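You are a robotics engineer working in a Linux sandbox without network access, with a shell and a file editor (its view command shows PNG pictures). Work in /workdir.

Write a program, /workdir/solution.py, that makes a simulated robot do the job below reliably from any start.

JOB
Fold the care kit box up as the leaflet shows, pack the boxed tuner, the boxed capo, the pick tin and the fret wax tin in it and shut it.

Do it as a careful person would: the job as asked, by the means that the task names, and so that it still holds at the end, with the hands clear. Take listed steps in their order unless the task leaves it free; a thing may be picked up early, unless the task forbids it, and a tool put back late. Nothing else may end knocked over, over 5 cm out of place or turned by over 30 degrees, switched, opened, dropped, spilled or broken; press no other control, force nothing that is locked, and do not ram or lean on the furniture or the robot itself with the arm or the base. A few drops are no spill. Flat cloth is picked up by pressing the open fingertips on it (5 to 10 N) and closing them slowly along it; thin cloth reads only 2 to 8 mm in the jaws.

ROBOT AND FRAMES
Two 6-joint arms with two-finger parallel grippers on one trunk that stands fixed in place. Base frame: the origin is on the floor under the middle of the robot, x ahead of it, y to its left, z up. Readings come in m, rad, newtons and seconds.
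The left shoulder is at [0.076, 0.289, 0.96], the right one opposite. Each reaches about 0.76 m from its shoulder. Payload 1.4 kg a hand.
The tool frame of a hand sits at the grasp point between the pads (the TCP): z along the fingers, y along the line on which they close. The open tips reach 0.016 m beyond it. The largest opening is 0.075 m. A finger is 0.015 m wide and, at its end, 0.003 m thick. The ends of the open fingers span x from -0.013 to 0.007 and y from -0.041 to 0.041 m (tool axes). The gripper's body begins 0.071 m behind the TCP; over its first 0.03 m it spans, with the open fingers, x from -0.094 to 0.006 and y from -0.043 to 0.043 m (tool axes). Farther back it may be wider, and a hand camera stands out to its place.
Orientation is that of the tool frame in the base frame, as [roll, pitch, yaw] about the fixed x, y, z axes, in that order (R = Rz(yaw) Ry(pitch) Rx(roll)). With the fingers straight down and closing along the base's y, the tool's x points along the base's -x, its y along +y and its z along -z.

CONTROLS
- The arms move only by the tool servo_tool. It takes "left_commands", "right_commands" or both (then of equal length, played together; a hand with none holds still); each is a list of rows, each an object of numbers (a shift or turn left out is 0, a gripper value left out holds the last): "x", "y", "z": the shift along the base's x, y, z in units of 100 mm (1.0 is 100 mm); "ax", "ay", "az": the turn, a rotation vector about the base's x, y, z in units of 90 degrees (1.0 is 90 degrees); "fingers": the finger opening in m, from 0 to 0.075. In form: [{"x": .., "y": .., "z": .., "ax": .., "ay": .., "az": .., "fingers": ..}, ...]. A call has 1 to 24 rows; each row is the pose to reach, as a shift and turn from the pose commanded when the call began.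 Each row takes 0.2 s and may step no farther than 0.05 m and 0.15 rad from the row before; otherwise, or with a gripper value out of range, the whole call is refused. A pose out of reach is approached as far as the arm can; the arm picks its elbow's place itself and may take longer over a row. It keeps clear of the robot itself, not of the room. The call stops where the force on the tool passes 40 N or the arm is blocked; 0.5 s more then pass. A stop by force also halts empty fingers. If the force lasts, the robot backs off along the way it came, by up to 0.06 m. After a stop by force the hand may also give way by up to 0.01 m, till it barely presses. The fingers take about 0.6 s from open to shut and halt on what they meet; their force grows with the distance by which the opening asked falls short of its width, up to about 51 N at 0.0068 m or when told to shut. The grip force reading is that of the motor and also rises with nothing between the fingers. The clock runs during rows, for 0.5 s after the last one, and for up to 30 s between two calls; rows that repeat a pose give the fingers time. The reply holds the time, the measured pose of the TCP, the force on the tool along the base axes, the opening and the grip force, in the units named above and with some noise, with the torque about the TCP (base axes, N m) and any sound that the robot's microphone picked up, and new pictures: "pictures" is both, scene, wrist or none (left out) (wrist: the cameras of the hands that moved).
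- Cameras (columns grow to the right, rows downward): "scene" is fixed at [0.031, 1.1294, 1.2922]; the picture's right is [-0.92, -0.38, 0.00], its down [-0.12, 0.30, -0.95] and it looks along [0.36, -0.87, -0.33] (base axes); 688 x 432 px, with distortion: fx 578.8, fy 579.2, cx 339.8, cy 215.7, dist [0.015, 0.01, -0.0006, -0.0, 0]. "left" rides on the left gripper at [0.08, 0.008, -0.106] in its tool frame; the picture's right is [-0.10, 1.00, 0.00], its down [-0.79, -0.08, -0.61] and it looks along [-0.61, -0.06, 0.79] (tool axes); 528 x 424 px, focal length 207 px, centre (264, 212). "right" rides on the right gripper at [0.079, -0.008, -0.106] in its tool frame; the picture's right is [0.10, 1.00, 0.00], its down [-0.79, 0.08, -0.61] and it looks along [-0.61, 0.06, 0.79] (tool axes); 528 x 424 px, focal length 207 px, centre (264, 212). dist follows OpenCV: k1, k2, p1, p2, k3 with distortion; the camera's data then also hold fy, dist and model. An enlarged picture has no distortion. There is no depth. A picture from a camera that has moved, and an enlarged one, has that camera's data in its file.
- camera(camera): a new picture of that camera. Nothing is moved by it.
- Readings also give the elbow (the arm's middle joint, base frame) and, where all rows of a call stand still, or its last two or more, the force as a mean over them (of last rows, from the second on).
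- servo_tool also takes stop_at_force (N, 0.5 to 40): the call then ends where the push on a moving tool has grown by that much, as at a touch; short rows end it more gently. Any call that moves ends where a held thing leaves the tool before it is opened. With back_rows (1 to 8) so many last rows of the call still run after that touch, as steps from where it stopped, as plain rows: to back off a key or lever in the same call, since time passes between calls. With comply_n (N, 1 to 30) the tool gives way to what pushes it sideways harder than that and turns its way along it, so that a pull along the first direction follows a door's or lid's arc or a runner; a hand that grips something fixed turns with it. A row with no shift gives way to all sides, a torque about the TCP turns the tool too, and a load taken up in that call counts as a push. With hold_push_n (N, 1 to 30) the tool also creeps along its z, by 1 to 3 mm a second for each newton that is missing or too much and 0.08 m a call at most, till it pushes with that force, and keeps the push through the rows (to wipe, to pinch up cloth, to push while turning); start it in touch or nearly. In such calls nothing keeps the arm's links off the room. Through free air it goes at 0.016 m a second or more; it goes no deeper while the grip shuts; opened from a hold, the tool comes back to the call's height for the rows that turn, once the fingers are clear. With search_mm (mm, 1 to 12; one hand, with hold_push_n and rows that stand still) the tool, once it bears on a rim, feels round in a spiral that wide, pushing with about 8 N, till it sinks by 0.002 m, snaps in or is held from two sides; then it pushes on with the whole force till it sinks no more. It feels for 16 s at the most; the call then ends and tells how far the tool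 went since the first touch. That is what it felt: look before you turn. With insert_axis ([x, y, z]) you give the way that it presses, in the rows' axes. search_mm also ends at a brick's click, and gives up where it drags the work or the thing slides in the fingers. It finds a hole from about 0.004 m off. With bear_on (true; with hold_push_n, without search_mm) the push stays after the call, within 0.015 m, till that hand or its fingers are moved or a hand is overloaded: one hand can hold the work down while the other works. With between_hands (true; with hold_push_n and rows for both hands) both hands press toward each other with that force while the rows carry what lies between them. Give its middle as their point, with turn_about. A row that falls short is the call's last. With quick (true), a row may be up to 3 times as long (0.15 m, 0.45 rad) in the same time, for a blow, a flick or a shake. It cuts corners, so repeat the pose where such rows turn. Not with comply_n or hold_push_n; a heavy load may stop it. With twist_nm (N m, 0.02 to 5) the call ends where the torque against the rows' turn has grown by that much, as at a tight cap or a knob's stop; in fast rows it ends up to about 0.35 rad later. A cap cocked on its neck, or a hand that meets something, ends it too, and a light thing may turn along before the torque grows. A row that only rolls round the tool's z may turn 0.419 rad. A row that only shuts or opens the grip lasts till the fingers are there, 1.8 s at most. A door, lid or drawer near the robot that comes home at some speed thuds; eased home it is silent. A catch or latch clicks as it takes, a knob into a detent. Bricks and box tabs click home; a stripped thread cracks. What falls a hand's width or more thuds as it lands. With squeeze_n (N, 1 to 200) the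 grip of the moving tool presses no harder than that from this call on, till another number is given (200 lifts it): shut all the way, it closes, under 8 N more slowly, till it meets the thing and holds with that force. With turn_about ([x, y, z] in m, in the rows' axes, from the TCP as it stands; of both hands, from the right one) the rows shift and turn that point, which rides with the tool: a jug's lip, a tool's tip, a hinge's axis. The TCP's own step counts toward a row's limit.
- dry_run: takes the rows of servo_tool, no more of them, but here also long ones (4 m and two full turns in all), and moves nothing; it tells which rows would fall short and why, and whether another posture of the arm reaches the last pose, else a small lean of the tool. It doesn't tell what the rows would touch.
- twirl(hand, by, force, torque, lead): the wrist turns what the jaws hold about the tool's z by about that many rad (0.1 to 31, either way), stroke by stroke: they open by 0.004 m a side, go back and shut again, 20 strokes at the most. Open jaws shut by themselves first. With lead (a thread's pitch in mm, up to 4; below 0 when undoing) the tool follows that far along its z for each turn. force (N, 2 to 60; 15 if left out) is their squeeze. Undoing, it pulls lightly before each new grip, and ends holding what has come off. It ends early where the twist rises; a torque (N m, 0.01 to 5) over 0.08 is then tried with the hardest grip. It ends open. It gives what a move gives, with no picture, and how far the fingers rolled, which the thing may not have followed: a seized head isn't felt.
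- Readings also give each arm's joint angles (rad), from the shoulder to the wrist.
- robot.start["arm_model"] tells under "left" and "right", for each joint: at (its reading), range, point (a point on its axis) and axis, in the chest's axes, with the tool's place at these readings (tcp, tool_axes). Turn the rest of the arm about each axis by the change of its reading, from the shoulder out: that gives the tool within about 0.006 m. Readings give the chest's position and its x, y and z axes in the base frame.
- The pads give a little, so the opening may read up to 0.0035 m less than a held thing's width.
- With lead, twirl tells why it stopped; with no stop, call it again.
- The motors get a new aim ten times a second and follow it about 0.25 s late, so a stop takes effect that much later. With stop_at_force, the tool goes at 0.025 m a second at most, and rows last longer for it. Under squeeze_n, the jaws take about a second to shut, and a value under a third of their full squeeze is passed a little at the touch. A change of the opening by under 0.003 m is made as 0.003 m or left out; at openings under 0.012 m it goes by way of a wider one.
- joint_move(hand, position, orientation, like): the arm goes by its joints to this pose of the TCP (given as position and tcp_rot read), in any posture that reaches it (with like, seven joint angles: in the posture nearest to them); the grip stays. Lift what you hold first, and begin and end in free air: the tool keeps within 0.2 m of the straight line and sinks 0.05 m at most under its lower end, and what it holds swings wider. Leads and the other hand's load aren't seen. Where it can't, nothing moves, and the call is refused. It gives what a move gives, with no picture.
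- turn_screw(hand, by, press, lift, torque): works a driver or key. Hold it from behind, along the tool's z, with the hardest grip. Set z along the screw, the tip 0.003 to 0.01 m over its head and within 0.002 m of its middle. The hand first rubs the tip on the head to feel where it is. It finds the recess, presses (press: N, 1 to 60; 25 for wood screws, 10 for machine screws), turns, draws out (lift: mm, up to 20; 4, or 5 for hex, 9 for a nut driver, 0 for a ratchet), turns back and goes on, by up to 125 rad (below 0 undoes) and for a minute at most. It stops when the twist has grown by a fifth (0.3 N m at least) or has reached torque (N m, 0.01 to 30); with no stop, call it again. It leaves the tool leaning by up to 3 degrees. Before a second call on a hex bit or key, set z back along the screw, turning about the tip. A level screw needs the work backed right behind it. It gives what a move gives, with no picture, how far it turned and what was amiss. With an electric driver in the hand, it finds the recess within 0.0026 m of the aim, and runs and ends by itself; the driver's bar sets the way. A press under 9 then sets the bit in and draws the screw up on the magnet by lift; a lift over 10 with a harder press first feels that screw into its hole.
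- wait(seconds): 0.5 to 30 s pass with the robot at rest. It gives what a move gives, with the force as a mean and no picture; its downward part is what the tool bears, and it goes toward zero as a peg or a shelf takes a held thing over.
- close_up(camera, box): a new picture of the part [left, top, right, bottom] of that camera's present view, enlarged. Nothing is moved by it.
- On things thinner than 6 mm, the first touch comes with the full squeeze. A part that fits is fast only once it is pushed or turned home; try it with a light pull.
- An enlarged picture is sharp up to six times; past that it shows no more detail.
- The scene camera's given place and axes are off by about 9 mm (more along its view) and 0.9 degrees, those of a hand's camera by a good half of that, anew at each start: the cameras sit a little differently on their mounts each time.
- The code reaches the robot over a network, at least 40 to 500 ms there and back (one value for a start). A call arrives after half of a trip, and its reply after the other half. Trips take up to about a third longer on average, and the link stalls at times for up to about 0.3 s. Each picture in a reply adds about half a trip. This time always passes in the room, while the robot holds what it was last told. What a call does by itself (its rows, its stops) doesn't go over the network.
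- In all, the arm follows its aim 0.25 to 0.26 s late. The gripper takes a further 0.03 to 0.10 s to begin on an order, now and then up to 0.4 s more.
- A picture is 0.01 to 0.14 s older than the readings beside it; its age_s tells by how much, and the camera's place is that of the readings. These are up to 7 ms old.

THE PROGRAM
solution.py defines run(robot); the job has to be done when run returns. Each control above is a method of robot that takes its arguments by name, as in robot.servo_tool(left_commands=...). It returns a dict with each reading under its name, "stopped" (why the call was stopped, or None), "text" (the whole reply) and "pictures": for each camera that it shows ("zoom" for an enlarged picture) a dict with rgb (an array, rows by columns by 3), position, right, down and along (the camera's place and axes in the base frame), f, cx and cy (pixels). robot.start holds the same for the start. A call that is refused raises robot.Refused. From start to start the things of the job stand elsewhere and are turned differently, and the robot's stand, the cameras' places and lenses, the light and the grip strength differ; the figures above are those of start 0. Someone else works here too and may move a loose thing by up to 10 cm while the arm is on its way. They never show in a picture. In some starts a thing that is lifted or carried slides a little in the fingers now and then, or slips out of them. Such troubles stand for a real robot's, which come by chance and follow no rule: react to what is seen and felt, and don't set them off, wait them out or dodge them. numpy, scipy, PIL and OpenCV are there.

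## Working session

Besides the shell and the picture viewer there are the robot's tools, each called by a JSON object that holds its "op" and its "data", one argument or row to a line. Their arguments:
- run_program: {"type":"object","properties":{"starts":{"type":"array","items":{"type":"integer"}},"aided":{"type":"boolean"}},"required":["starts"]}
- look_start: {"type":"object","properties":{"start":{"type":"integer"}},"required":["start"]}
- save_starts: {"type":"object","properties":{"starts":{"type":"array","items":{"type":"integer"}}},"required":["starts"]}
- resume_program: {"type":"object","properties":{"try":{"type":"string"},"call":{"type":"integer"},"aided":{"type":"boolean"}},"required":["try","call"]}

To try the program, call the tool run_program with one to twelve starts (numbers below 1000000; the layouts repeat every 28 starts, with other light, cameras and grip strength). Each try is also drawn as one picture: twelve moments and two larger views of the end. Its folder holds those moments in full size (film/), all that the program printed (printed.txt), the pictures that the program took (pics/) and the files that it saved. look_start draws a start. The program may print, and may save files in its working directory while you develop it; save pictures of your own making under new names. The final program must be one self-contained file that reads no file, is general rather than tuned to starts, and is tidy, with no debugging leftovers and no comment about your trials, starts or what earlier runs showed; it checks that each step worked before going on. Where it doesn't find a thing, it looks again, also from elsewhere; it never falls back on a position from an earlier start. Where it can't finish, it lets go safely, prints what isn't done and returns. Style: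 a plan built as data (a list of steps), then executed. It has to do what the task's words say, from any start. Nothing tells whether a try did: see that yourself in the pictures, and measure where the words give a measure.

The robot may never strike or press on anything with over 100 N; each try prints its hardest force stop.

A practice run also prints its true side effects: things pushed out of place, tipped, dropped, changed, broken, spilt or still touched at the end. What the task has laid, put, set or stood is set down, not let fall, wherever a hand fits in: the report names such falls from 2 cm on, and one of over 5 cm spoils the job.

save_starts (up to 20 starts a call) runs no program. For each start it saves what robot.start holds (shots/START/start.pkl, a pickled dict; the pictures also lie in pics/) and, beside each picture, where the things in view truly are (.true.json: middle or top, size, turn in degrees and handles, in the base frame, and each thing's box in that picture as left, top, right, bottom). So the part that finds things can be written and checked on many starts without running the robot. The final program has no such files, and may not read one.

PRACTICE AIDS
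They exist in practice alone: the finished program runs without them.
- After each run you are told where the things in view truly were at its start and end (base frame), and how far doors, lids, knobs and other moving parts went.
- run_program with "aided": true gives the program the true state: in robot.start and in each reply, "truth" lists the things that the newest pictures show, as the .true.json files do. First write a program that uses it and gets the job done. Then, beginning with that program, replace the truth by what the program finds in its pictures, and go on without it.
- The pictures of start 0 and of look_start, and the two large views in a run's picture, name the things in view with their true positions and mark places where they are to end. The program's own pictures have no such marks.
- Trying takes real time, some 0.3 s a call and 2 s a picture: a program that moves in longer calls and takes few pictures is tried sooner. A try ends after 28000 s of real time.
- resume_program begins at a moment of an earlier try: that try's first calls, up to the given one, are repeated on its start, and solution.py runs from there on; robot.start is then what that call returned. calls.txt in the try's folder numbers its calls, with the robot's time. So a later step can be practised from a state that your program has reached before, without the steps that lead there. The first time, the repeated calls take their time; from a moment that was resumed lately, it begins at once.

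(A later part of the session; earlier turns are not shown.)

{"op": "run_program", "data": {
  "starts": [8,3,6,9,11,12,13],
  "aided": true
}}

```text
start 8: the program ran to its end; ended at 506 s after 215 calls; force stops 0; side effects: none; picture: runs/099_start8/film.png
truly, at the start (base frame, m): care kit box middle [0.363, 0.07, 0.754], turned -180.0 degrees; boxed tuner middle [0.394, 0.38, 0.764], turned 10.0 degrees; care kit box inside top [0.363, 0.069, 0.756], turned -180.0 degrees; boxed capo middle [0.293, 0.299, 0.762], turned 104.0 degrees; pick tin middle [0.47, -0.313, 0.761], turned -131.0 degrees; fret wax tin middle [0.283, -0.338, 0.762], turned -48.0 degrees; care kit box right front ear middle [0.252, 0.172, 0.754], turned to -0.0 degrees (shut 90.0, open 0.0); care kit box front wall middle [0.362, 0.171, 0.754], turned to -0.0 degrees (shut 90.0, open 0.0); care kit box right side middle [0.252, 0.07, 0.754], turned to 0.0 degrees (shut 90.0, open 0.0); care kit box wall top middle [0.362, 0.199, 0.754], turned to -0.0 degrees (shut 90.0, open 0.0); care kit box right lid wing middle [0.264, -0.13, 0.754], turned to 0.0 degrees (shut 90.0, open 0.0); care kit box right back ear middle [0.253, -0.031, 0.754], turned to 0.0 degrees (shut 90.0, open 0.0); care kit box inner wall middle [0.362, 0.225, 0.754], turned to 0.0 degrees (shut 90.0, open 0.0); packing board middle [0.363, 0.024, 0.746], turned -90.0 degrees; care kit box lid middle [0.364, -0.126, 0.754], turned to 0.0 degrees (shut 90.0, open 0.0); care kit box back wall middle [0.364, -0.03, 0.754], turned to -0.0 degrees (shut 90.0, open 0.0)
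truly, at the end (base frame, m): care kit box middle [0.374, 0.039, 0.754], turned 180.0 degrees; boxed tuner middle [0.394, 0.38, 0.764], turned 10.0 degrees; care kit box inside top [0.374, 0.038, 0.756], turned 180.0 degrees; boxed capo middle [0.28, 0.361, 0.762], turned -121.0 degrees; pick tin middle [0.398, -0.42, 0.748], turned -161.0 degrees; fret wax tin middle [0.314, -0.417, 0.749], turned -33.0 degrees; care kit box lid flap middle [0.372, -0.248, 0.755], turned to 0.1 degrees (shut 90.0, open 0.0); care kit box inner wall middle [0.376, 0.193, 0.762], turned to 16.3 degrees (shut 90.0, open 0.0); care kit box wall top middle [0.376, 0.168, 0.755], turned to 0.9 degrees (shut 90.0, open 0.0); care kit box lid middle [0.373, -0.157, 0.755], turned to -0.0 degrees (shut 90.0, open 0.0); care kit box right front ear middle [0.284, 0.143, 0.778], turned to -1.3 degrees (shut 90.0, open 0.0); care kit box right lid wing middle [0.272, -0.159, 0.755], turned to 0.2 degrees (shut 90.0, open 0.0); care kit box front wall middle [0.375, 0.14, 0.755], turned to 0.2 degrees (shut 90.0, open 0.0); care kit box left lid wing middle [0.473, -0.161, 0.755], turned to 0.1 degrees (shut 90.0, open 0.0); teal t-shirt middle [0.558, -0.631, 0.772], its own corners (two of the hem, then the upper outer ends) [[0.479, -0.635, 0.741], [0.551, -0.627, 0.741], [0.607, -0.729, 0.741], [0.503, -0.554, 0.741]], the middle of its top edge [0.642, -0.653, 0.745], 20% lying open; care kit box left front ear middle [0.486, 0.141, 0.755], turned to 0.0 degrees (shut 90.0, open 0.0)
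truly, parts that move: care kit box right front ear turns from 90 (shut) to 0 (open) degrees: -0 at the start, -2 to 0.1 on the way, -1.3 at the end; care kit box front wall turns from 90 (shut) to 0 (open) degrees: -0 at the start, -0.3 to 0.6 on the way, 0.2 at the end; care kit box right side turns from 90 (shut) to 0 (open) degrees: 0 at the start, 0 to 135.4 on the way, 79.8 at the end; care kit box wall top turns from 90 (shut) to 0 (open) degrees: -0 at the start, -0 to 11.1 on the way, 0.9 at the end; care kit box right lid wing turns from 90 (shut) to 0 (open) degrees: 0 at the start, 0 to 0.2 on the way, 0.2 at the end; care kit box right back ear turns from 90 (shut) to 0 (open) degrees: 0 at the start, -2 to 0.1 on the way, -1.3 at the end; care kit box inner wall turns from 90 (shut) to 0 (open) degrees: 0 at the start, -0.1 to 40.3 on the way, 16.3 at the end; care kit box lid turns from 90 (shut) to 0 (open) degrees: 0 at the start, -0.1 to 0 on the way, -0 at the end
start the far side: the left hand cannot reach [0.479 0.079 0.83 ]
start the far side: the left hand cannot reach [0.48  0.078 0.83 ]
start the far side: the left hand cannot reach [0.479 0.077 0.83 ]
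start the far side: the left hand cannot reach [0.48  0.077 0.83 ]
start the far side: the left hand cannot reach [0.479 0.077 0.83 ]
start the far side: the left hand cannot reach [0.479 0.077 0.83 ]
start the far side: the left hand cannot reach [0.479 0.077 0.83 ]
FAILED 6 start the far side
steps 6 calls 211 296s ['start the near side x2', 'start the far side x7']

start 3: the program ran to its end; ended at 2345 s after 943 calls; force stops 0; side effects: none; picture: runs/099_start3/film.png
truly, at the start (base frame, m): care kit box middle [0.392, 0.229, 0.754], turned 166.0 degrees; boxed tuner middle [0.483, 0.494, 0.764], turned -18.0 degrees; care kit box inside top [0.392, 0.227, 0.756], turned 166.0 degrees; boxed capo middle [0.207, 0.461, 0.762], turned 57.0 degrees; pick tin middle [0.43, -0.187, 0.761], turned -108.0 degrees; fret wax tin middle [0.479, -0.267, 0.762], turned 76.0 degrees; care kit box right front ear middle [0.31, 0.355, 0.754], turned to -0.0 degrees (shut 90.0, open 0.0); care kit box right side middle [0.285, 0.256, 0.754], turned to -0.0 degrees (shut 90.0, open 0.0); care kit box front wall middle [0.417, 0.326, 0.754], turned to -0.0 degrees (shut 90.0, open 0.0); care kit box wall top middle [0.424, 0.353, 0.754], turned to 0.0 degrees (shut 90.0, open 0.0); care kit box right back ear middle [0.26, 0.159, 0.754], turned to 0.0 degrees (shut 90.0, open 0.0); care kit box inner wall middle [0.43, 0.379, 0.754], turned to 0.0 degrees (shut 90.0, open 0.0); care kit box back wall middle [0.367, 0.131, 0.754], turned to -0.0 degrees (shut 90.0, open 0.0); packing board middle [0.359, 0.115, 0.746], turned -89.0 degrees; care kit box left front ear middle [0.524, 0.301, 0.754], turned to -0.0 degrees (shut 90.0, open 0.0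); care kit box left side middle [0.499, 0.201, 0.754], turned to -0.0 degrees (shut 90.0, open 0.0)
truly, at the end (base frame, m): care kit box middle [0.381, 0.064, 0.754], turned 179.0 degrees; care kit box inside top [0.381, 0.063, 0.756], turned 179.0 degrees; teal t-shirt middle [0.558, -0.531, 0.772], its own corners (two of the hem, then the upper outer ends) [[0.479, -0.535, 0.741], [0.551, -0.527, 0.741], [0.607, -0.629, 0.741], [0.503, -0.454, 0.741]], the middle of its top edge [0.642, -0.553, 0.745], 20% lying open; care kit box wall top middle [0.382, 0.138, 0.803], turned to 77.4 degrees (shut 90.0, open 0.0); care kit box right front ear middle [0.325, 0.139, 0.779], turned to 89.6 degrees (shut 90.0, open 0.0); care kit box front wall middle [0.382, 0.141, 0.779], turned to 89.6 degrees (shut 90.0, open 0.0); care kit box inner wall middle [0.382, 0.134, 0.78], turned to 101.5 degrees (shut 90.0, open 0.0); packing board middle [0.359, 0.115, 0.746], turned -89.0 degrees; care kit box lid middle [0.381, 0.057, 0.8], turned to 94.8 degrees (shut 90.0, open 0.0); care kit box right side middle [0.294, 0.066, 0.779], turned to 89.6 degrees (shut 90.0, open 0.0); care kit box right lid wing middle [0.3, 0.061, 0.781], turned to 93.3 degrees (shut 90.0, open 0.0); yellow plug middle [0.335, 0.763, 0.747], turned 168.0 degrees; blue plug middle [0.365, 0.763, 0.747], turned 31.0 degrees; yellow plug middle [0.295, 0.763, 0.747], turned 119.0 degrees; blue plug middle [0.405, 0.763, 0.747], turned 170.0 degrees; green plug middle [0.435, 0.763, 0.747], turned 130.0 degrees
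truly, parts that move: care kit box right front ear turns from 90 (shut) to 0 (open) degrees: -0 at the start, -1.8 to 143.1 on the way, 89.6 at the end; care kit box right side turns from 90 (shut) to 0 (open) degrees: -0 at the start, -0 to 135.3 on the way, 89.6 at the end; care kit box front wall turns from 90 (shut) to 0 (open) degrees: -0 at the start, -0.3 to 90.5 on the way, 89.6 at the end; care kit box wall top turns from 90 (shut) to 0 (open) degrees: 0 at the start, -0.3 to 80.5 on the way, 77.4 at the end; care kit box right back ear turns from 90 (shut) to 0 (open) degrees: 0 at the start, -1.8 to 141.4 on the way, 89.8 at the end; care kit box inner wall turns from 90 (shut) to 0 (open) degrees: 0 at the start, -0.1 to 130.2 on the way, 101.5 at the end; care kit box back wall turns from 90 (shut) to 0 (open) degrees: -0 at the start, -1.4 to 90.5 on the way, 87.6 at the end; care kit box left front ear turns from 90 (shut) to 0 (open) degrees: -0 at the start, -2.4 to 139.3 on the way, 89.6 at the end
steps 29 calls 939 1407s ['start the inner wall x2', 'start the near side x3', 'start the far side x4', 'start the near wing x3', 'start the far wing x2', 'start the lid flap x3', 'pack the boxed capo x2']

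start 6: the program ran to its end; ended at 2054 s after 921 calls; force stops 0; side effects: none; picture: runs/099_start6/film.png
truly, at the start (base frame, m): care kit box middle [0.482, 0.173, 0.754], turned -180.0 degrees; boxed tuner middle [0.607, 0.393, 0.764], turned 104.0 degrees; care kit box inside top [0.482, 0.171, 0.756], turned -180.0 degrees; boxed capo middle [0.357, 0.394, 0.762], turned 31.0 degrees; pick tin middle [0.365, -0.225, 0.761], turned -85.0 degrees; fret wax tin middle [0.614, -0.212, 0.762], turned -57.0 degrees; care kit box right lid wing middle [0.384, -0.027, 0.754], turned to 0.0 degrees (shut 90.0, open 0.0); care kit box right back ear middle [0.373, 0.072, 0.754], turned to 0.0 degrees (shut 90.0, open 0.0); care kit box right front ear middle [0.371, 0.274, 0.754], turned to -0.0 degrees (shut 90.0, open 0.0); care kit box right side middle [0.372, 0.172, 0.754], turned to 0.0 degrees (shut 90.0, open 0.0); care kit box lid middle [0.484, -0.024, 0.754], turned to 0.0 degrees (shut 90.0, open 0.0); care kit box lid flap middle [0.485, -0.115, 0.754], turned to 0.0 degrees (shut 90.0, open 0.0); care kit box back wall middle [0.483, 0.072, 0.754], turned to -0.0 degrees (shut 90.0, open 0.0); care kit box front wall middle [0.482, 0.273, 0.754], turned to -0.0 degrees (shut 90.0, open 0.0); care kit box wall top middle [0.481, 0.301, 0.754], turned to -0.0 degrees (shut 90.0, open 0.0); care kit box inner wall middle [0.481, 0.328, 0.754], turned to 0.0 degrees (shut 90.0, open 0.0)
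truly, at the end (base frame, m): care kit box middle [0.403, 0.055, 0.754], turned 176.0 degrees; care kit box wall top middle [0.409, 0.128, 0.803], turned to 78.6 degrees (shut 90.0, open 0.0); care kit box right front ear middle [0.351, 0.132, 0.779], turned to 89.6 degrees (shut 90.0, open 0.0); care kit box front wall middle [0.409, 0.131, 0.779], turned to 89.5 degrees (shut 90.0, open 0.0); care kit box inner wall middle [0.408, 0.124, 0.78], turned to 100.3 degrees (shut 90.0, open 0.0); care kit box lid flap middle [0.408, 0.12, 0.778], turned to 85.2 degrees (shut 90.0, open 0.0); teal t-shirt middle [0.658, -0.53, 0.772], its own corners (two of the hem, then the upper outer ends) [[0.579, -0.535, 0.741], [0.651, -0.526, 0.741], [0.708, -0.629, 0.741], [0.603, -0.454, 0.741]], the middle of its top edge [0.742, -0.553, 0.745], 20% lying open; packing board middle [0.483, 0.126, 0.746], turned -90.0 degrees; care kit box right side middle [0.317, 0.061, 0.779], turned to 89.6 degrees (shut 90.0, open 0.0); care kit box right lid wing middle [0.321, 0.056, 0.782], turned to 88.9 degrees (shut 90.0, open 0.0); care kit box lid middle [0.403, 0.048, 0.8], turned to 94.5 degrees (shut 90.0, open 0.0); care kit box left side middle [0.49, 0.048, 0.779], turned to 89.6 degrees (shut 90.0, open 0.0); care kit box back wall middle [0.398, -0.023, 0.779], turned to 87.5 degrees (shut 90.0, open 0.0)
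truly, parts that move: care kit box right lid wing turns from 90 (shut) to 0 (open) degrees: 0 at the start, 0 to 154.5 on the way, 88.9 at the end; care kit box right back ear turns from 90 (shut) to 0 (open) degrees: 0 at the start, -0.2 to 142.8 on the way, 89.7 at the end; care kit box right front ear turns from 90 (shut) to 0 (open) degrees: -0 at the start, -1.2 to 138.1 on the way, 89.6 at the end; care kit box right side turns from 90 (shut) to 0 (open) degrees: 0 at the start, 0 to 134 on the way, 89.6 at the end; care kit box lid turns from 90 (shut) to 0 (open) degrees: 0 at the start, -0.5 to 94.5 on the way, 94.5 at the end; care kit box lid flap turns from 90 (shut) to 0 (open) degrees: 0 at the start, 0 to 109.2 on the way, 85.2 at the end; care kit box back wall turns from 90 (shut) to 0 (open) degrees: -0 at the start, -0.4 to 90.5 on the way, 87.5 at the end; care kit box front wall turns from 90 (shut) to 0 (open) degrees: -0 at the start, -0.3 to 90.5 on the way, 89.5 at the end
steps 29 calls 917 1254s ['start the inner wall x2', 'start the near side x2', 'start the far side x4', 'start the near wing x3', 'start the far wing x2', 'start the lid flap x3']

start 9: the program ran to its end; ended at 1915 s after 821 calls; force stops 0; side effects: none; picture: runs/099_start9/film.png
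truly, at the start (base frame, m): care kit box middle [0.518, 0.085, 0.754], turned -171.0 degrees; boxed tuner middle [0.548, 0.343, 0.764], turned -25.0 degrees; care kit box inside top [0.519, 0.083, 0.756], turned -171.0 degrees; boxed capo middle [0.345, 0.322, 0.762], turned -17.0 degrees; pick tin middle [0.456, -0.346, 0.756], turned 62.0 degrees; fret wax tin middle [0.599, -0.348, 0.757], turned 44.0 degrees; care kit box right front ear middle [0.393, 0.168, 0.754], turned to -0.0 degrees (shut 90.0, open 0.0); care kit box right side middle [0.409, 0.067, 0.754], turned to -0.0 degrees (shut 90.0, open 0.0); care kit box right back ear middle [0.426, -0.032, 0.754], turned to 0.0 degrees (shut 90.0, open 0.0); care kit box right lid wing middle [0.452, -0.128, 0.754], turned to 0.0 degrees (shut 90.0, open 0.0); care kit box wall top middle [0.497, 0.212, 0.754], turned to 0.0 degrees (shut 90.0, open 0.0); care kit box front wall middle [0.502, 0.185, 0.754], turned to -0.0 degrees (shut 90.0, open 0.0); care kit box inner wall middle [0.493, 0.238, 0.754], turned to 0.0 degrees (shut 90.0, open 0.0); packing board middle [0.485, 0.059, 0.746], turned -92.0 degrees; care kit box lid middle [0.55, -0.109, 0.754], turned to 0.0 degrees (shut 90.0, open 0.0); care kit box back wall middle [0.535, -0.014, 0.754], turned to -0.0 degrees (shut 90.0, open 0.0)
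truly, at the end (base frame, m): care kit box middle [0.413, 0.034, 0.754], turned 173.0 degrees; boxed tuner middle [0.379, 0.068, 0.767], turned -7.0 degrees; care kit box wall top middle [0.421, 0.107, 0.803], turned to 75.8 degrees (shut 90.0, open 0.0); care kit box front wall middle [0.422, 0.11, 0.779], turned to 89.6 degrees (shut 90.0, open 0.0); care kit box lid flap middle [0.42, 0.099, 0.778], turned to 85.1 degrees (shut 90.0, open 0.0); teal t-shirt middle [0.658, -0.581, 0.772], its own corners (two of the hem, then the upper outer ends) [[0.579, -0.585, 0.741], [0.651, -0.577, 0.741], [0.707, -0.679, 0.741], [0.603, -0.504, 0.741]], the middle of its top edge [0.742, -0.603, 0.745], 20% lying open; care kit box right side middle [0.327, 0.044, 0.779], turned to 89.6 degrees (shut 90.0, open 0.0); care kit box right lid wing middle [0.331, 0.039, 0.781], turned to 90.6 degrees (shut 90.0, open 0.0); care kit box back wall middle [0.404, -0.043, 0.779], turned to 87.5 degrees (shut 90.0, open 0.0); care kit box right back ear middle [0.345, -0.032, 0.779], turned to 89.4 degrees (shut 90.0, open 0.0); care kit box lid middle [0.412, 0.027, 0.8], turned to 94.6 degrees (shut 90.0, open 0.0); packing board middle [0.485, 0.059, 0.746], turned -92.0 degrees
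truly, parts that move: care kit box right front ear turns from 90 (shut) to 0 (open) degrees: -0 at the start, -1 to 138.9 on the way, 89.6 at the end; care kit box right side turns from 90 (shut) to 0 (open) degrees: -0 at the start, -0 to 133 on the way, 89.6 at the end; care kit box right back ear turns from 90 (shut) to 0 (open) degrees: 0 at the start, -0.1 to 147.3 on the way, 89.4 at the end; care kit box right lid wing turns from 90 (shut) to 0 (open) degrees: 0 at the start, 0 to 152.5 on the way, 90.6 at the end; care kit box wall top turns from 90 (shut) to 0 (open) degrees: 0 at the start, -0.2 to 81.1 on the way, 75.8 at the end; care kit box front wall turns from 90 (shut) to 0 (open) degrees: -0 at the start, -0.3 to 90.6 on the way, 89.6 at the end; care kit box inner wall turns from 90 (shut) to 0 (open) degrees: 0 at the start, -0.1 to 131.4 on the way, 103.1 at the end; care kit box lid turns from 90 (shut) to 0 (open) degrees: 0 at the start, -0.8 to 94.6 on the way, 94.6 at the end
steps 29 calls 818 1198s ['start the inner wall x2', 'start the near side x2', 'start the near wing x3', 'start the far wing x2', 'start the lid flap x2']

start 11: the program ran to its end; ended at 2152 s after 860 calls; force stops 0; side effects: none; picture: runs/099_start11/film.png
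truly, at the start (base frame, m): care kit box middle [0.508, 0.155, 0.754], turned -179.0 degrees; boxed tuner middle [0.636, 0.457, 0.764], turned 25.0 degrees; care kit box inside top [0.508, 0.154, 0.756], turned -179.0 degrees; boxed capo middle [0.447, 0.507, 0.76], turned 115.0 degrees; pick tin middle [0.529, -0.238, 0.761], turned -34.0 degrees; fret wax tin middle [0.607, -0.241, 0.762], turned 79.0 degrees; care kit box right front ear middle [0.396, 0.256, 0.754], turned to -0.0 degrees (shut 90.0, open 0.0); care kit box inner wall middle [0.506, 0.311, 0.754], turned to 0.0 degrees (shut 90.0, open 0.0); care kit box wall top middle [0.506, 0.284, 0.754], turned to 0.0 degrees (shut 90.0, open 0.0); care kit box front wall middle [0.506, 0.256, 0.754], turned to -0.0 degrees (shut 90.0, open 0.0); care kit box right side middle [0.397, 0.154, 0.754], turned to 0.0 degrees (shut 90.0, open 0.0); care kit box right back ear middle [0.399, 0.054, 0.754], turned to 0.0 degrees (shut 90.0, open 0.0); packing board middle [0.508, 0.109, 0.746], turned -89.0 degrees; care kit box left front ear middle [0.617, 0.259, 0.754], turned to -0.0 degrees (shut 90.0, open 0.0); care kit box back wall middle [0.509, 0.055, 0.754], turned to -0.0 degrees (shut 90.0, open 0.0); care kit box left side middle [0.618, 0.157, 0.754], turned to 0.0 degrees (shut 90.0, open 0.0)
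truly, at the end (base frame, m): care kit box middle [0.405, 0.048, 0.754], turned 179.0 degrees; care kit box wall top middle [0.407, 0.121, 0.804], turned to 72.7 degrees (shut 90.0, open 0.0); care kit box right front ear middle [0.349, 0.122, 0.779], turned to 89.6 degrees (shut 90.0, open 0.0); care kit box front wall middle [0.407, 0.124, 0.779], turned to 89.7 degrees (shut 90.0, open 0.0); care kit box inner wall middle [0.407, 0.118, 0.781], turned to 106.0 degrees (shut 90.0, open 0.0); care kit box lid flap middle [0.407, 0.113, 0.779], turned to 85.6 degrees (shut 90.0, open 0.0); packing board middle [0.508, 0.109, 0.746], turned -89.0 degrees; care kit box right side middle [0.319, 0.05, 0.779], turned to 89.5 degrees (shut 90.0, open 0.0); care kit box right lid wing middle [0.323, 0.045, 0.782], turned to 90.2 degrees (shut 90.0, open 0.0); care kit box lid middle [0.405, 0.041, 0.8], turned to 94.1 degrees (shut 90.0, open 0.0); teal t-shirt middle [0.708, -0.531, 0.772], its own corners (two of the hem, then the upper outer ends) [[0.629, -0.535, 0.741], [0.701, -0.527, 0.741], [0.757, -0.629, 0.741], [0.653, -0.454, 0.741]], the middle of its top edge [0.792, -0.553, 0.745], 20% lying open; care kit box back wall middle [0.404, -0.03, 0.779], turned to 87.5 degrees (shut 90.0, open 0.0); care kit box left side middle [0.492, 0.046, 0.779], turned to 89.5 degrees (shut 90.0, open 0.0)
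truly, parts that move: care kit box right front ear turns from 90 (shut) to 0 (open) degrees: -0 at the start, -2.5 to 140.8 on the way, 89.6 at the end; care kit box inner wall turns from 90 (shut) to 0 (open) degrees: 0 at the start, 0 to 131.9 on the way, 106 at the end; care kit box wall top turns from 90 (shut) to 0 (open) degrees: 0 at the start, 0 to 81.2 on the way, 72.7 at the end; care kit box front wall turns from 90 (shut) to 0 (open) degrees: -0 at the start, -0.3 to 90.6 on the way, 89.7 at the end; care kit box right side turns from 90 (shut) to 0 (open) degrees: 0 at the start, 0 to 135.7 on the way, 89.5 at the end; care kit box right back ear turns from 90 (shut) to 0 (open) degrees: 0 at the start, -2.5 to 144.3 on the way, 89.9 at the end; care kit box left front ear turns from 90 (shut) to 0 (open) degrees: -0 at the start, -1 to 143.5 on the way, 89.6 at the end; care kit box back wall turns from 90 (shut) to 0 (open) degrees: -0 at the start, -1 to 90.5 on the way, 87.5 at the end
steps 29 calls 856 1342s ['start the inner wall x2', 'start the near side x2', 'start the far side x3', 'fold the far back ear in x2', 'start the near wing x2', 'start the far wing x3']

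start 12: the program ran to its end; ended at 2293 s after 906 calls; force stops 0; side effects: none; picture: runs/099_start12/film.png
truly, at the start (base frame, m): care kit box middle [0.462, 0.027, 0.754], turned -180.0 degrees; boxed tuner middle [0.583, 0.272, 0.764], turned -44.0 degrees; care kit box inside top [0.462, 0.025, 0.756], turned -180.0 degrees; boxed capo middle [0.383, 0.379, 0.759], turned -73.0 degrees; pick tin middle [0.488, -0.417, 0.759], turned -166.0 degrees; fret wax tin middle [0.378, -0.398, 0.762], turned -104.0 degrees; care kit box right front ear middle [0.352, 0.129, 0.754], turned to -0.0 degrees (shut 90.0, open 0.0); care kit box right side middle [0.352, 0.026, 0.754], turned to 0.0 degrees (shut 90.0, open 0.0); care kit box front wall middle [0.462, 0.128, 0.754], turned to -0.0 degrees (shut 90.0, open 0.0); care kit box wall top middle [0.462, 0.155, 0.754], turned to 0.0 degrees (shut 90.0, open 0.0); care kit box inner wall middle [0.462, 0.182, 0.754], turned to 0.0 degrees (shut 90.0, open 0.0); care kit box right back ear middle [0.352, -0.074, 0.754], turned to 0.0 degrees (shut 90.0, open 0.0); packing board middle [0.463, -0.02, 0.746], turned -90.0 degrees; care kit box right lid wing middle [0.363, -0.173, 0.754], turned to 0.0 degrees (shut 90.0, open 0.0); care kit box back wall middle [0.463, -0.074, 0.754], turned to -0.0 degrees (shut 90.0, open 0.0); care kit box left front ear middle [0.573, 0.13, 0.754], turned to -0.0 degrees (shut 90.0, open 0.0)
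truly, at the end (base frame, m): red plug middle [0.365, 0.613, 0.747], turned 171.0 degrees; yellow plug middle [0.395, 0.613, 0.747], turned 119.0 degrees; yellow plug middle [0.435, 0.613, 0.747], turned 168.0 degrees; blue plug middle [0.465, 0.613, 0.747], turned 31.0 degrees; blue plug middle [0.505, 0.613, 0.747], turned 170.0 degrees; care kit box wall top middle [0.418, 0.105, 0.803], turned to 78.7 degrees (shut 90.0, open 0.0); care kit box front wall middle [0.418, 0.108, 0.779], turned to 89.5 degrees (shut 90.0, open 0.0); yellow lead middle [0.415, 0.718, 0.743]; care kit box inner wall middle [0.417, 0.101, 0.78], turned to 100.3 degrees (shut 90.0, open 0.0); blue lead middle [0.484, 0.717, 0.743]; care kit box back wall middle [0.406, -0.046, 0.779], turned to 87.6 degrees (shut 90.0, open 0.0); care kit box right back ear middle [0.347, -0.037, 0.779], turned to 89.7 degrees (shut 90.0, open 0.0); care kit box right side middle [0.326, 0.038, 0.779], turned to 89.7 degrees (shut 90.0, open 0.0); green lead middle [0.556, 0.718, 0.743]; care kit box right lid wing middle [0.33, 0.033, 0.781], turned to 90.3 degrees (shut 90.0, open 0.0); care kit box lid middle [0.412, 0.024, 0.799], turned to 95.0 degrees (shut 90.0, open 0.0)
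truly, parts that move: care kit box right front ear turns from 90 (shut) to 0 (open) degrees: -0 at the start, -1.2 to 138 on the way, 89.6 at the end; care kit box right side turns from 90 (shut) to 0 (open) degrees: 0 at the start, 0 to 134.8 on the way, 89.7 at the end; care kit box front wall turns from 90 (shut) to 0 (open) degrees: -0 at the start, -0.4 to 90.9 on the way, 89.5 at the end; care kit box wall top turns from 90 (shut) to 0 (open) degrees: 0 at the start, -0.8 to 85.9 on the way, 78.7 at the end; care kit box inner wall turns from 90 (shut) to 0 (open) degrees: 0 at the start, -0.1 to 133.2 on the way, 100.3 at the end; care kit box right back ear turns from 90 (shut) to 0 (open) degrees: 0 at the start, -1.1 to 141.9 on the way, 89.7 at the end; care kit box right lid wing turns from 90 (shut) to 0 (open) degrees: 0 at the start, 0 to 159 on the way, 90.3 at the end; care kit box back wall turns from 90 (shut) to 0 (open) degrees: -0 at the start, -1.2 to 90.5 on the way, 87.6 at the end
steps 29 calls 902 1466s ['start the inner wall x2', 'start the near side x3', 'start the far side x4', 'start the near wing x3', 'start the far wing x3', 'start the lid flap x2']

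start 13: the program ran to its end; ended at 553 s after 238 calls; force stops 0; side effects: none; picture: runs/099_start13/film.png
truly, at the start (base frame, m): care kit box middle [0.426, 0.132, 0.754], turned 169.0 degrees; boxed tuner middle [0.405, 0.435, 0.764], turned 144.0 degrees; care kit box inside top [0.426, 0.13, 0.756], turned 169.0 degrees; boxed capo middle [0.292, 0.455, 0.762], turned -36.0 degrees; pick tin middle [0.341, -0.362, 0.748], turned -152.0 degrees; fret wax tin middle [0.28, -0.253, 0.762], turned 47.0 degrees; care kit box right lid wing middle [0.29, -0.044, 0.754], turned to 0.0 degrees (shut 90.0, open 0.0); care kit box right back ear middle [0.299, 0.055, 0.754], turned to 0.0 degrees (shut 90.0, open 0.0); care kit box lid middle [0.389, -0.061, 0.754], turned to 0.0 degrees (shut 90.0, open 0.0); care kit box back wall middle [0.407, 0.033, 0.754], turned to -0.0 degrees (shut 90.0, open 0.0); packing board middle [0.375, 0.07, 0.746], turned -90.0 degrees; care kit box lid flap middle [0.371, -0.15, 0.754], turned to 0.0 degrees (shut 90.0, open 0.0); care kit box right front ear middle [0.337, 0.254, 0.754], turned to -0.0 degrees (shut 90.0, open 0.0); care kit box right side middle [0.318, 0.153, 0.754], turned to 0.0 degrees (shut 90.0, open 0.0); care kit box front wall middle [0.446, 0.231, 0.754], turned to -0.0 degrees (shut 90.0, open 0.0); care kit box wall top middle [0.451, 0.258, 0.754], turned to -0.0 degrees (shut 90.0, open 0.0)
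truly, at the end (base frame, m): care kit box middle [0.38, 0.034, 0.754], turned -179.0 degrees; boxed tuner middle [0.405, 0.435, 0.764], turned 144.0 degrees; care kit box inside top [0.38, 0.032, 0.756], turned -179.0 degrees; boxed capo middle [0.292, 0.455, 0.762], turned -36.0 degrees; pick tin middle [0.341, -0.362, 0.748], turned -152.0 degrees; fret wax tin middle [0.416, -0.377, 0.749], turned 2.0 degrees; care kit box lid flap middle [0.384, -0.254, 0.755], turned to 0.2 degrees (shut 90.0, open 0.0); care kit box inner wall middle [0.378, 0.186, 0.766], turned to 29.8 degrees (shut 90.0, open 0.0); teal t-shirt middle [0.558, -0.58, 0.772], its own corners (two of the hem, then the upper outer ends) [[0.479, -0.585, 0.741], [0.551, -0.576, 0.741], [0.608, -0.679, 0.741], [0.503, -0.504, 0.741]], the middle of its top edge [0.642, -0.603, 0.745], 20% lying open; care kit box right lid wing middle [0.282, -0.167, 0.755], turned to 0.2 degrees (shut 90.0, open 0.0); care kit box wall top middle [0.378, 0.162, 0.755], turned to -0.1 degrees (shut 90.0, open 0.0); care kit box lid middle [0.382, -0.163, 0.755], turned to -0.4 degrees (shut 90.0, open 0.0); care kit box right front ear middle [0.287, 0.135, 0.778], turned to -1.2 degrees (shut 90.0, open 0.0); care kit box front wall middle [0.378, 0.134, 0.755], turned to 0.1 degrees (shut 90.0, open 0.0); care kit box left lid wing middle [0.483, -0.164, 0.755], turned to 0.2 degrees (shut 90.0, open 0.0); care kit box left front ear middle [0.48, 0.137, 0.773], turned to 0.1 degrees (shut 90.0, open 0.0)
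truly, parts that move: care kit box right lid wing turns from 90 (shut) to 0 (open) degrees: 0 at the start, 0 to 0.2 on the way, 0.2 at the end; care kit box right back ear turns from 90 (shut) to 0 (open) degrees: 0 at the start, -1.7 to 0.1 on the way, -1.3 at the end; care kit box lid turns from 90 (shut) to 0 (open) degrees: 0 at the start, -0.4 to 0 on the way, -0.4 at the end; care kit box back wall turns from 90 (shut) to 0 (open) degrees: -0 at the start, -0 to 0.4 on the way, 0.3 at the end; care kit box lid flap turns from 90 (shut) to 0 (open) degrees: 0 at the start, 0 to 0.3 on the way, 0.2 at the end; care kit box right front ear turns from 90 (shut) to 0 (open) degrees: -0 at the start, -1.7 to 0.1 on the way, -1.2 at the end; care kit box right side turns from 90 (shut) to 0 (open) degrees: 0 at the start, 0 to 135.1 on the way, 79.3 at the end; care kit box front wall turns from 90 (shut) to 0 (open) degrees: -0 at the start, -0.3 to 0.2 on the way, 0.1 at the end
fold the far side up: an arm fell short of its path
fold the far side up: an arm fell short of its path
fold the far side up: an arm fell short of its path
fold the far side up: an arm fell short of its path
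FAILED 7 fold the far side up
steps 7 calls 234 335s ['start the inner wall x2', 'start the near side x2', 'start the far side x2']
```

```bash
cd /workdir; ./sm 099 | sed -E 's/<TROUBLE ([0-9]+) Trouble\(.(.{0,32})[^>]*>/<T\1 \2>/g; s/<>> [0-9]+ heard[^>]*>/click/g; s/<f [^>]*>/f!/g; s/<>> ([0-9]+) (.{0,90})[^>]*>/<\1 \2>/g; s/\|(1|2|2[3-7]):[ s.]*//g' | cut -c1-900
```

```text
== 099_start11 |0: . |3: . <slid [15, 108, 0] > [3, 17, 1]> I=13/13 I=21/23 |4: N=13/15 N=23/25 |5: N=84/80 |6: . <slid [90, 22, 5] > [-1, 2, 2]> [5,-1,1]F=7/9!@211 [5,-1,1]F=9/11!@235 F=24/27 |7: [6,1,0]F=80/80!@285 |8: . . <slid [-14, 1, 4] > [-4, -2, 1]> F=67/69,FF=86/85 |9: N=76/73,NF=86/83 |10: F=64/64,FB=64/67 F=67/68,FB=82/85 |11: N=75/73,NB=86/85 |12: [6,-1,0]F=79/80!@404 |13: N=83/81 |14: click W=90/90,I=99/99 |15: . <slid [-88, 4, 2] > [0, 0, 0]> NW=16/18 NW=20/22 |16: [6,-2,1]NW=94/92!@563 |17: . <slid [91, -1, 1] > [1, -2, 0]> [5,-4,1]FW=12/12!@596 [5,-4,0]FW=16/17!@616 [7,-2,0]FW=29/32!@636 |18: FW=88/91 |19: LF=20/23 |20: [6,-2,1]LF=59/63!@709 |21: B=18/19 |22: . <slid [-2, -1, -6] > [-1, -2, 0]> B=44/44 (802 err 9) s [5,-1,0].!@818 s s s s |28: L=72/70,FB=83/90,NB=82/90!@827 B=85/88,L=95/94,LF=80/86,FB=83/90,NB=82/90!@856
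== 099_start12 |0: . (25 err 10) s s s |3: . <slid [22, 0, 1] > [-5, -2, 0]> I=13/17 I=25/28 |4: N=12/15 N=16/18 N=20/23 |5: N=82/80 |6: . <slid [31, -8, 0] > [-4, 0, 0]> F=5/6 F=12/14 F=17/20 F=20/24 |7: . <slid [-13, -3, 2] > [-2, 1, 1]> F=77/80 |8: F=66/69,FF=88/83,N=73/79!@343 |9: N=75/73,NF=81/82 |10: F=67/69,FB=85/86 |11: N=74/72,NB=86/84 |12: [5,-4,-1]F=78/80!@406 |13: N=80/80 |14: click W=90/89,I=99/95 |15: . <slid [-39, 8, 2] > [1, 0, 0]> NW=6/8 NW=10/12 NW=21/25 |16: NW=96/95 |17: . <slid [40, 0, 4] > [6, 0, 1]> FW=7/8 FW=16/17 FW=23/24 |18: FW=92/94 |19: [-1,-5,0]LF=11/13!@720 [0,-5,0]LF=18/20!@740 |20: LF=54/58 |21: B=20/16 |22: B=44/40,L=0/7!@800 L=0/7!@859 s s s s |28: L=70/69,NB=83/90!@868 B=85/88,L=89/95,LF=84/85,NB=83/90!@902
== 099_start13 |0: . |3: . <slid [41, 103, -11] > [-1, 10, -2]> I=14/17 I=27/30 |4: N=7/8 N=17/19 |5: N=84/80 |6: F=7/14!@192 F=23/29 |7: <230 left hand out of reach, approached as far as the arm can row 1 (row 1: the arm would meet > <T230 an arm fell short of its path')>>> 231 left hand out of reach, approached as far as the arm can row 3 (row 3: the arm would meet the other arm> <233 right hand out of reach, approached as far as the arm can row 6 (row 6: the arm would meet> <234 left hand out of reach, approached as far as the arm can row 1 (row 1: the arm would meet >
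== 099_start3 |0: . |3: . . <slid [17, 176, -15] > [3, 1, 0]> I=15/17 I=27/31 |4: N=6/4 N=9/10 N=20/21 |5: [4,5,1]N=82/80!@211 |6: F=9/13 F=10/15 F=10/16 F=22/28 |7: F=74/80 |8: F=68/71,FF=82/82 |9: N=76/74,NF=88/85 |10: [5,1,0]F=68/70,FB=84/84!@387 |11: N=75/73,NB=84/84 |12: F=77/80 |13: N=80/80 |14: click W=90/90,I=99/98 |15: NW=7/8 NW=17/18 NW=17/18 |16: NW=95/94 |17: [5,-1,0]FW=-1/9!@625 [5,-1,0]FW=18/24!@649 |18: FW=92/95 |19: LF=9/9 . <slid [-13, -15, 1] > [5, -1, 0]> LF=17/17 [-2,-6,1]LF=31/31!@759 |20: LF=57/60 |21: B=20/20 |22: B=43/43 [6,2,1].!@898 s s s s |28: L=69/67,FB=83/90,NB=82/90!@907 B=82/88,L=95/95,LF=110/85,FB=83/90,NB=82/90!@939
== 099_start6 |0: . |3: . <slid [19, 110, 0] > [-4, 16, 2]> I=15/17 I=28/31 |4: N=9/10 N=18/19 |5: . <slid [-12, 14, 2] > [-1, 3, 1]> N=83/79 |6: . <slid [62, 6, 1] > [1, -5, -1]> F=1/3 F=2/4 F=15/17 F=25/28 |7: F=76/79 |8: F=67/70,FF=86/84 |9: N=74/72,NF=83/82 |10: [5,0,-1]F=65/68,FB=82/84!@395 |11: N=71/71,NB=82/84 |12: F=78/80 |13: N=83/79 |14: click W=90/89,I=99/96 |15: . <slid [-63, -1, 1] > [0, 0, 0]> NW=6/6 NW=10/11 NW=17/19 |16: NW=92/90 |17: . <slid [57, -6, 2] > [4, 3, 0]> FW=10/11 FW=22/25 |18: FW=88/91 |19: [0,-6,0]LF=8/7!@715 [0,-5,0]LF=15/16!@736 LF=21/21 |20: LF=60/63 |21: B=20/20 |22: B=42/42,FW=85/91!@815 |28: L=70/68,NB=83/90!@885 B=84/88,L=95/94,LF=76/85!@917
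== 099_start8 |0: . |3: . <slid [-9, 42, 0] > [0, 10, 0]> I=17/16 |4: N=8/9 N=18/20 |5: N=83/80 |6: <T165 the left hand cannot reach [0.47> . <T174 the left hand cannot reach [0.48> . <T183 the left hand cannot reach [0.47> . <T190 the left hand cannot reach [0.48> . <T197 the left hand cannot reach [0.47> . <T204 the left hand cannot reach [0.47> . <T211 the left hand cannot reach [0.47>
== 099_start9 |0: NOFIT . NOFIT . . |3: . <slid [55, 59, 11] > [3, 7, 2]> [5,4,0]I=13/13!@127 I=24/25 |4: N=15/16 N=21/22 |5: N=82/78 |6: . <slid [61, 8, 3] > [0, -3, 1]> F=18/20 |7: F=76/80 |8: F=66/68,FF=88/86 |9: N=78/73,NF=84/82 |10: F=67/68,FB=83/86 |11: N=77/72,NB=81/87 |12: [5,-2,-1]F=78/80!@338 |13: N=84/79 |14: click W=90/90,I=99/99 |15: . <slid [-54, 4, 2] > [0, 1, 0]> NW=7/7 NW=16/17 NW=20/22 |16: NW=93/91 |17: . <slid [59, -3, 2] > [2, 2, 0]> FW=11/12 FW=19/21 |18: FW=91/94 |19: LF=9/8 LF=19/19 |20: LF=60/64 |21: B=20/20 |22: B=43/43 |28: L=70/68 B=84/88,L=95/95,LF=92/85!@818
```

```bash
cd /workdir && sed -n '/^7 fold/,$p' runs/099_start13/log.txt | cut -c1-230 | head -24 | tail -17; sed -n '/^15 start/,/NW=/p' runs/099_start12/log.txt | cut -c1-70 | tail -16 | head -11
```

```text
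    # 223 servo r2 [328, -30, 779] F[0, 0, 2] o0  
    # 224 servo r6 [326, -31, 768] F[-3, -4, 26] o0  
    # 225 servo l1 [496, 64, 822] F[-1, 0, 2] o60  
    # 226 servo l2 [498, 62, 817] F[-7, 2, 0] o60  
    # 227 servo l20 [442, 64, 809] F[9, 0, -3] o60  
    # 228 servo l2 [439, 63, 808] F[9, -1, -1] o60  
    # 229 servo l2 [438, 64, 810] F[3, 2, -4] o60  
    #f 229 l True want [85. 35. 34.] is [86. 37. 31.] [ 3.  2. -4.]
    # 230 servo l2 [434, 64, 811] F[9, -2, -2] o60  
  >> 230 left hand out of reach, approached as far as the arm can row 1 (row 1: the arm would meet the other arm; short by 0.003 m and 0.0 rad)
  TROUBLE 230 Trouble('an arm fell short of its path')
    # 231 servo l9 [430, 64, 812] F[8, -1, -4] o71  
  >> 231 left hand out of reach, approached as far as the arm can row 3 (row 3: the arm would meet the other arm; short by 0.009 m and 0.0 rad)
    # 232 servo l9 [418, 70, 884] F[1, 0, -2] o75  
    # 233 servo r11 [322, -26, 792] F[1, -1, -3] o10  
  >> 233 right hand out of reach, approached as far as the arm can row 6 (row 6: the arm would meet the other arm; short by 0.007 m and 0.0 rad)
    # 234 servo l7 [418, 70, 884] F[0, 1, -1] o75  
    # 519 servo r2 [341, -183, 774] F[0, 0, 2] o75  
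    # 520 servo r2 [341, -182, 773] F[-3, -1, 1] o75  
    # 521 servo r6 [338, -184, 769] F[2, -1, 22] o75  
    # 522 servo r2 [336, -184, 768] F[4, -3, 27] o75  
    # 523 servo r4 [341, -184, 768] F[-2, -1, 26] o62  
    # 524 servo r2 [344, -184, 773] F[-2, -1, 27] o60  
    # 525 servo r1 [347, -184, 775] F[0, -1, 23] o51  
    # 526 servo r1 [352, -185, 778] F[1, 0, 22] o50  
    # 527 servo r1 [356, -185, 779] F[-1, 1, 17] o47  
    # 528 servo r9 [360, -186, 780] F[-2, 0, 15] o47  
    # 529 servo r9 [339, -182, 831] F[3, 0, -2] o75  
```

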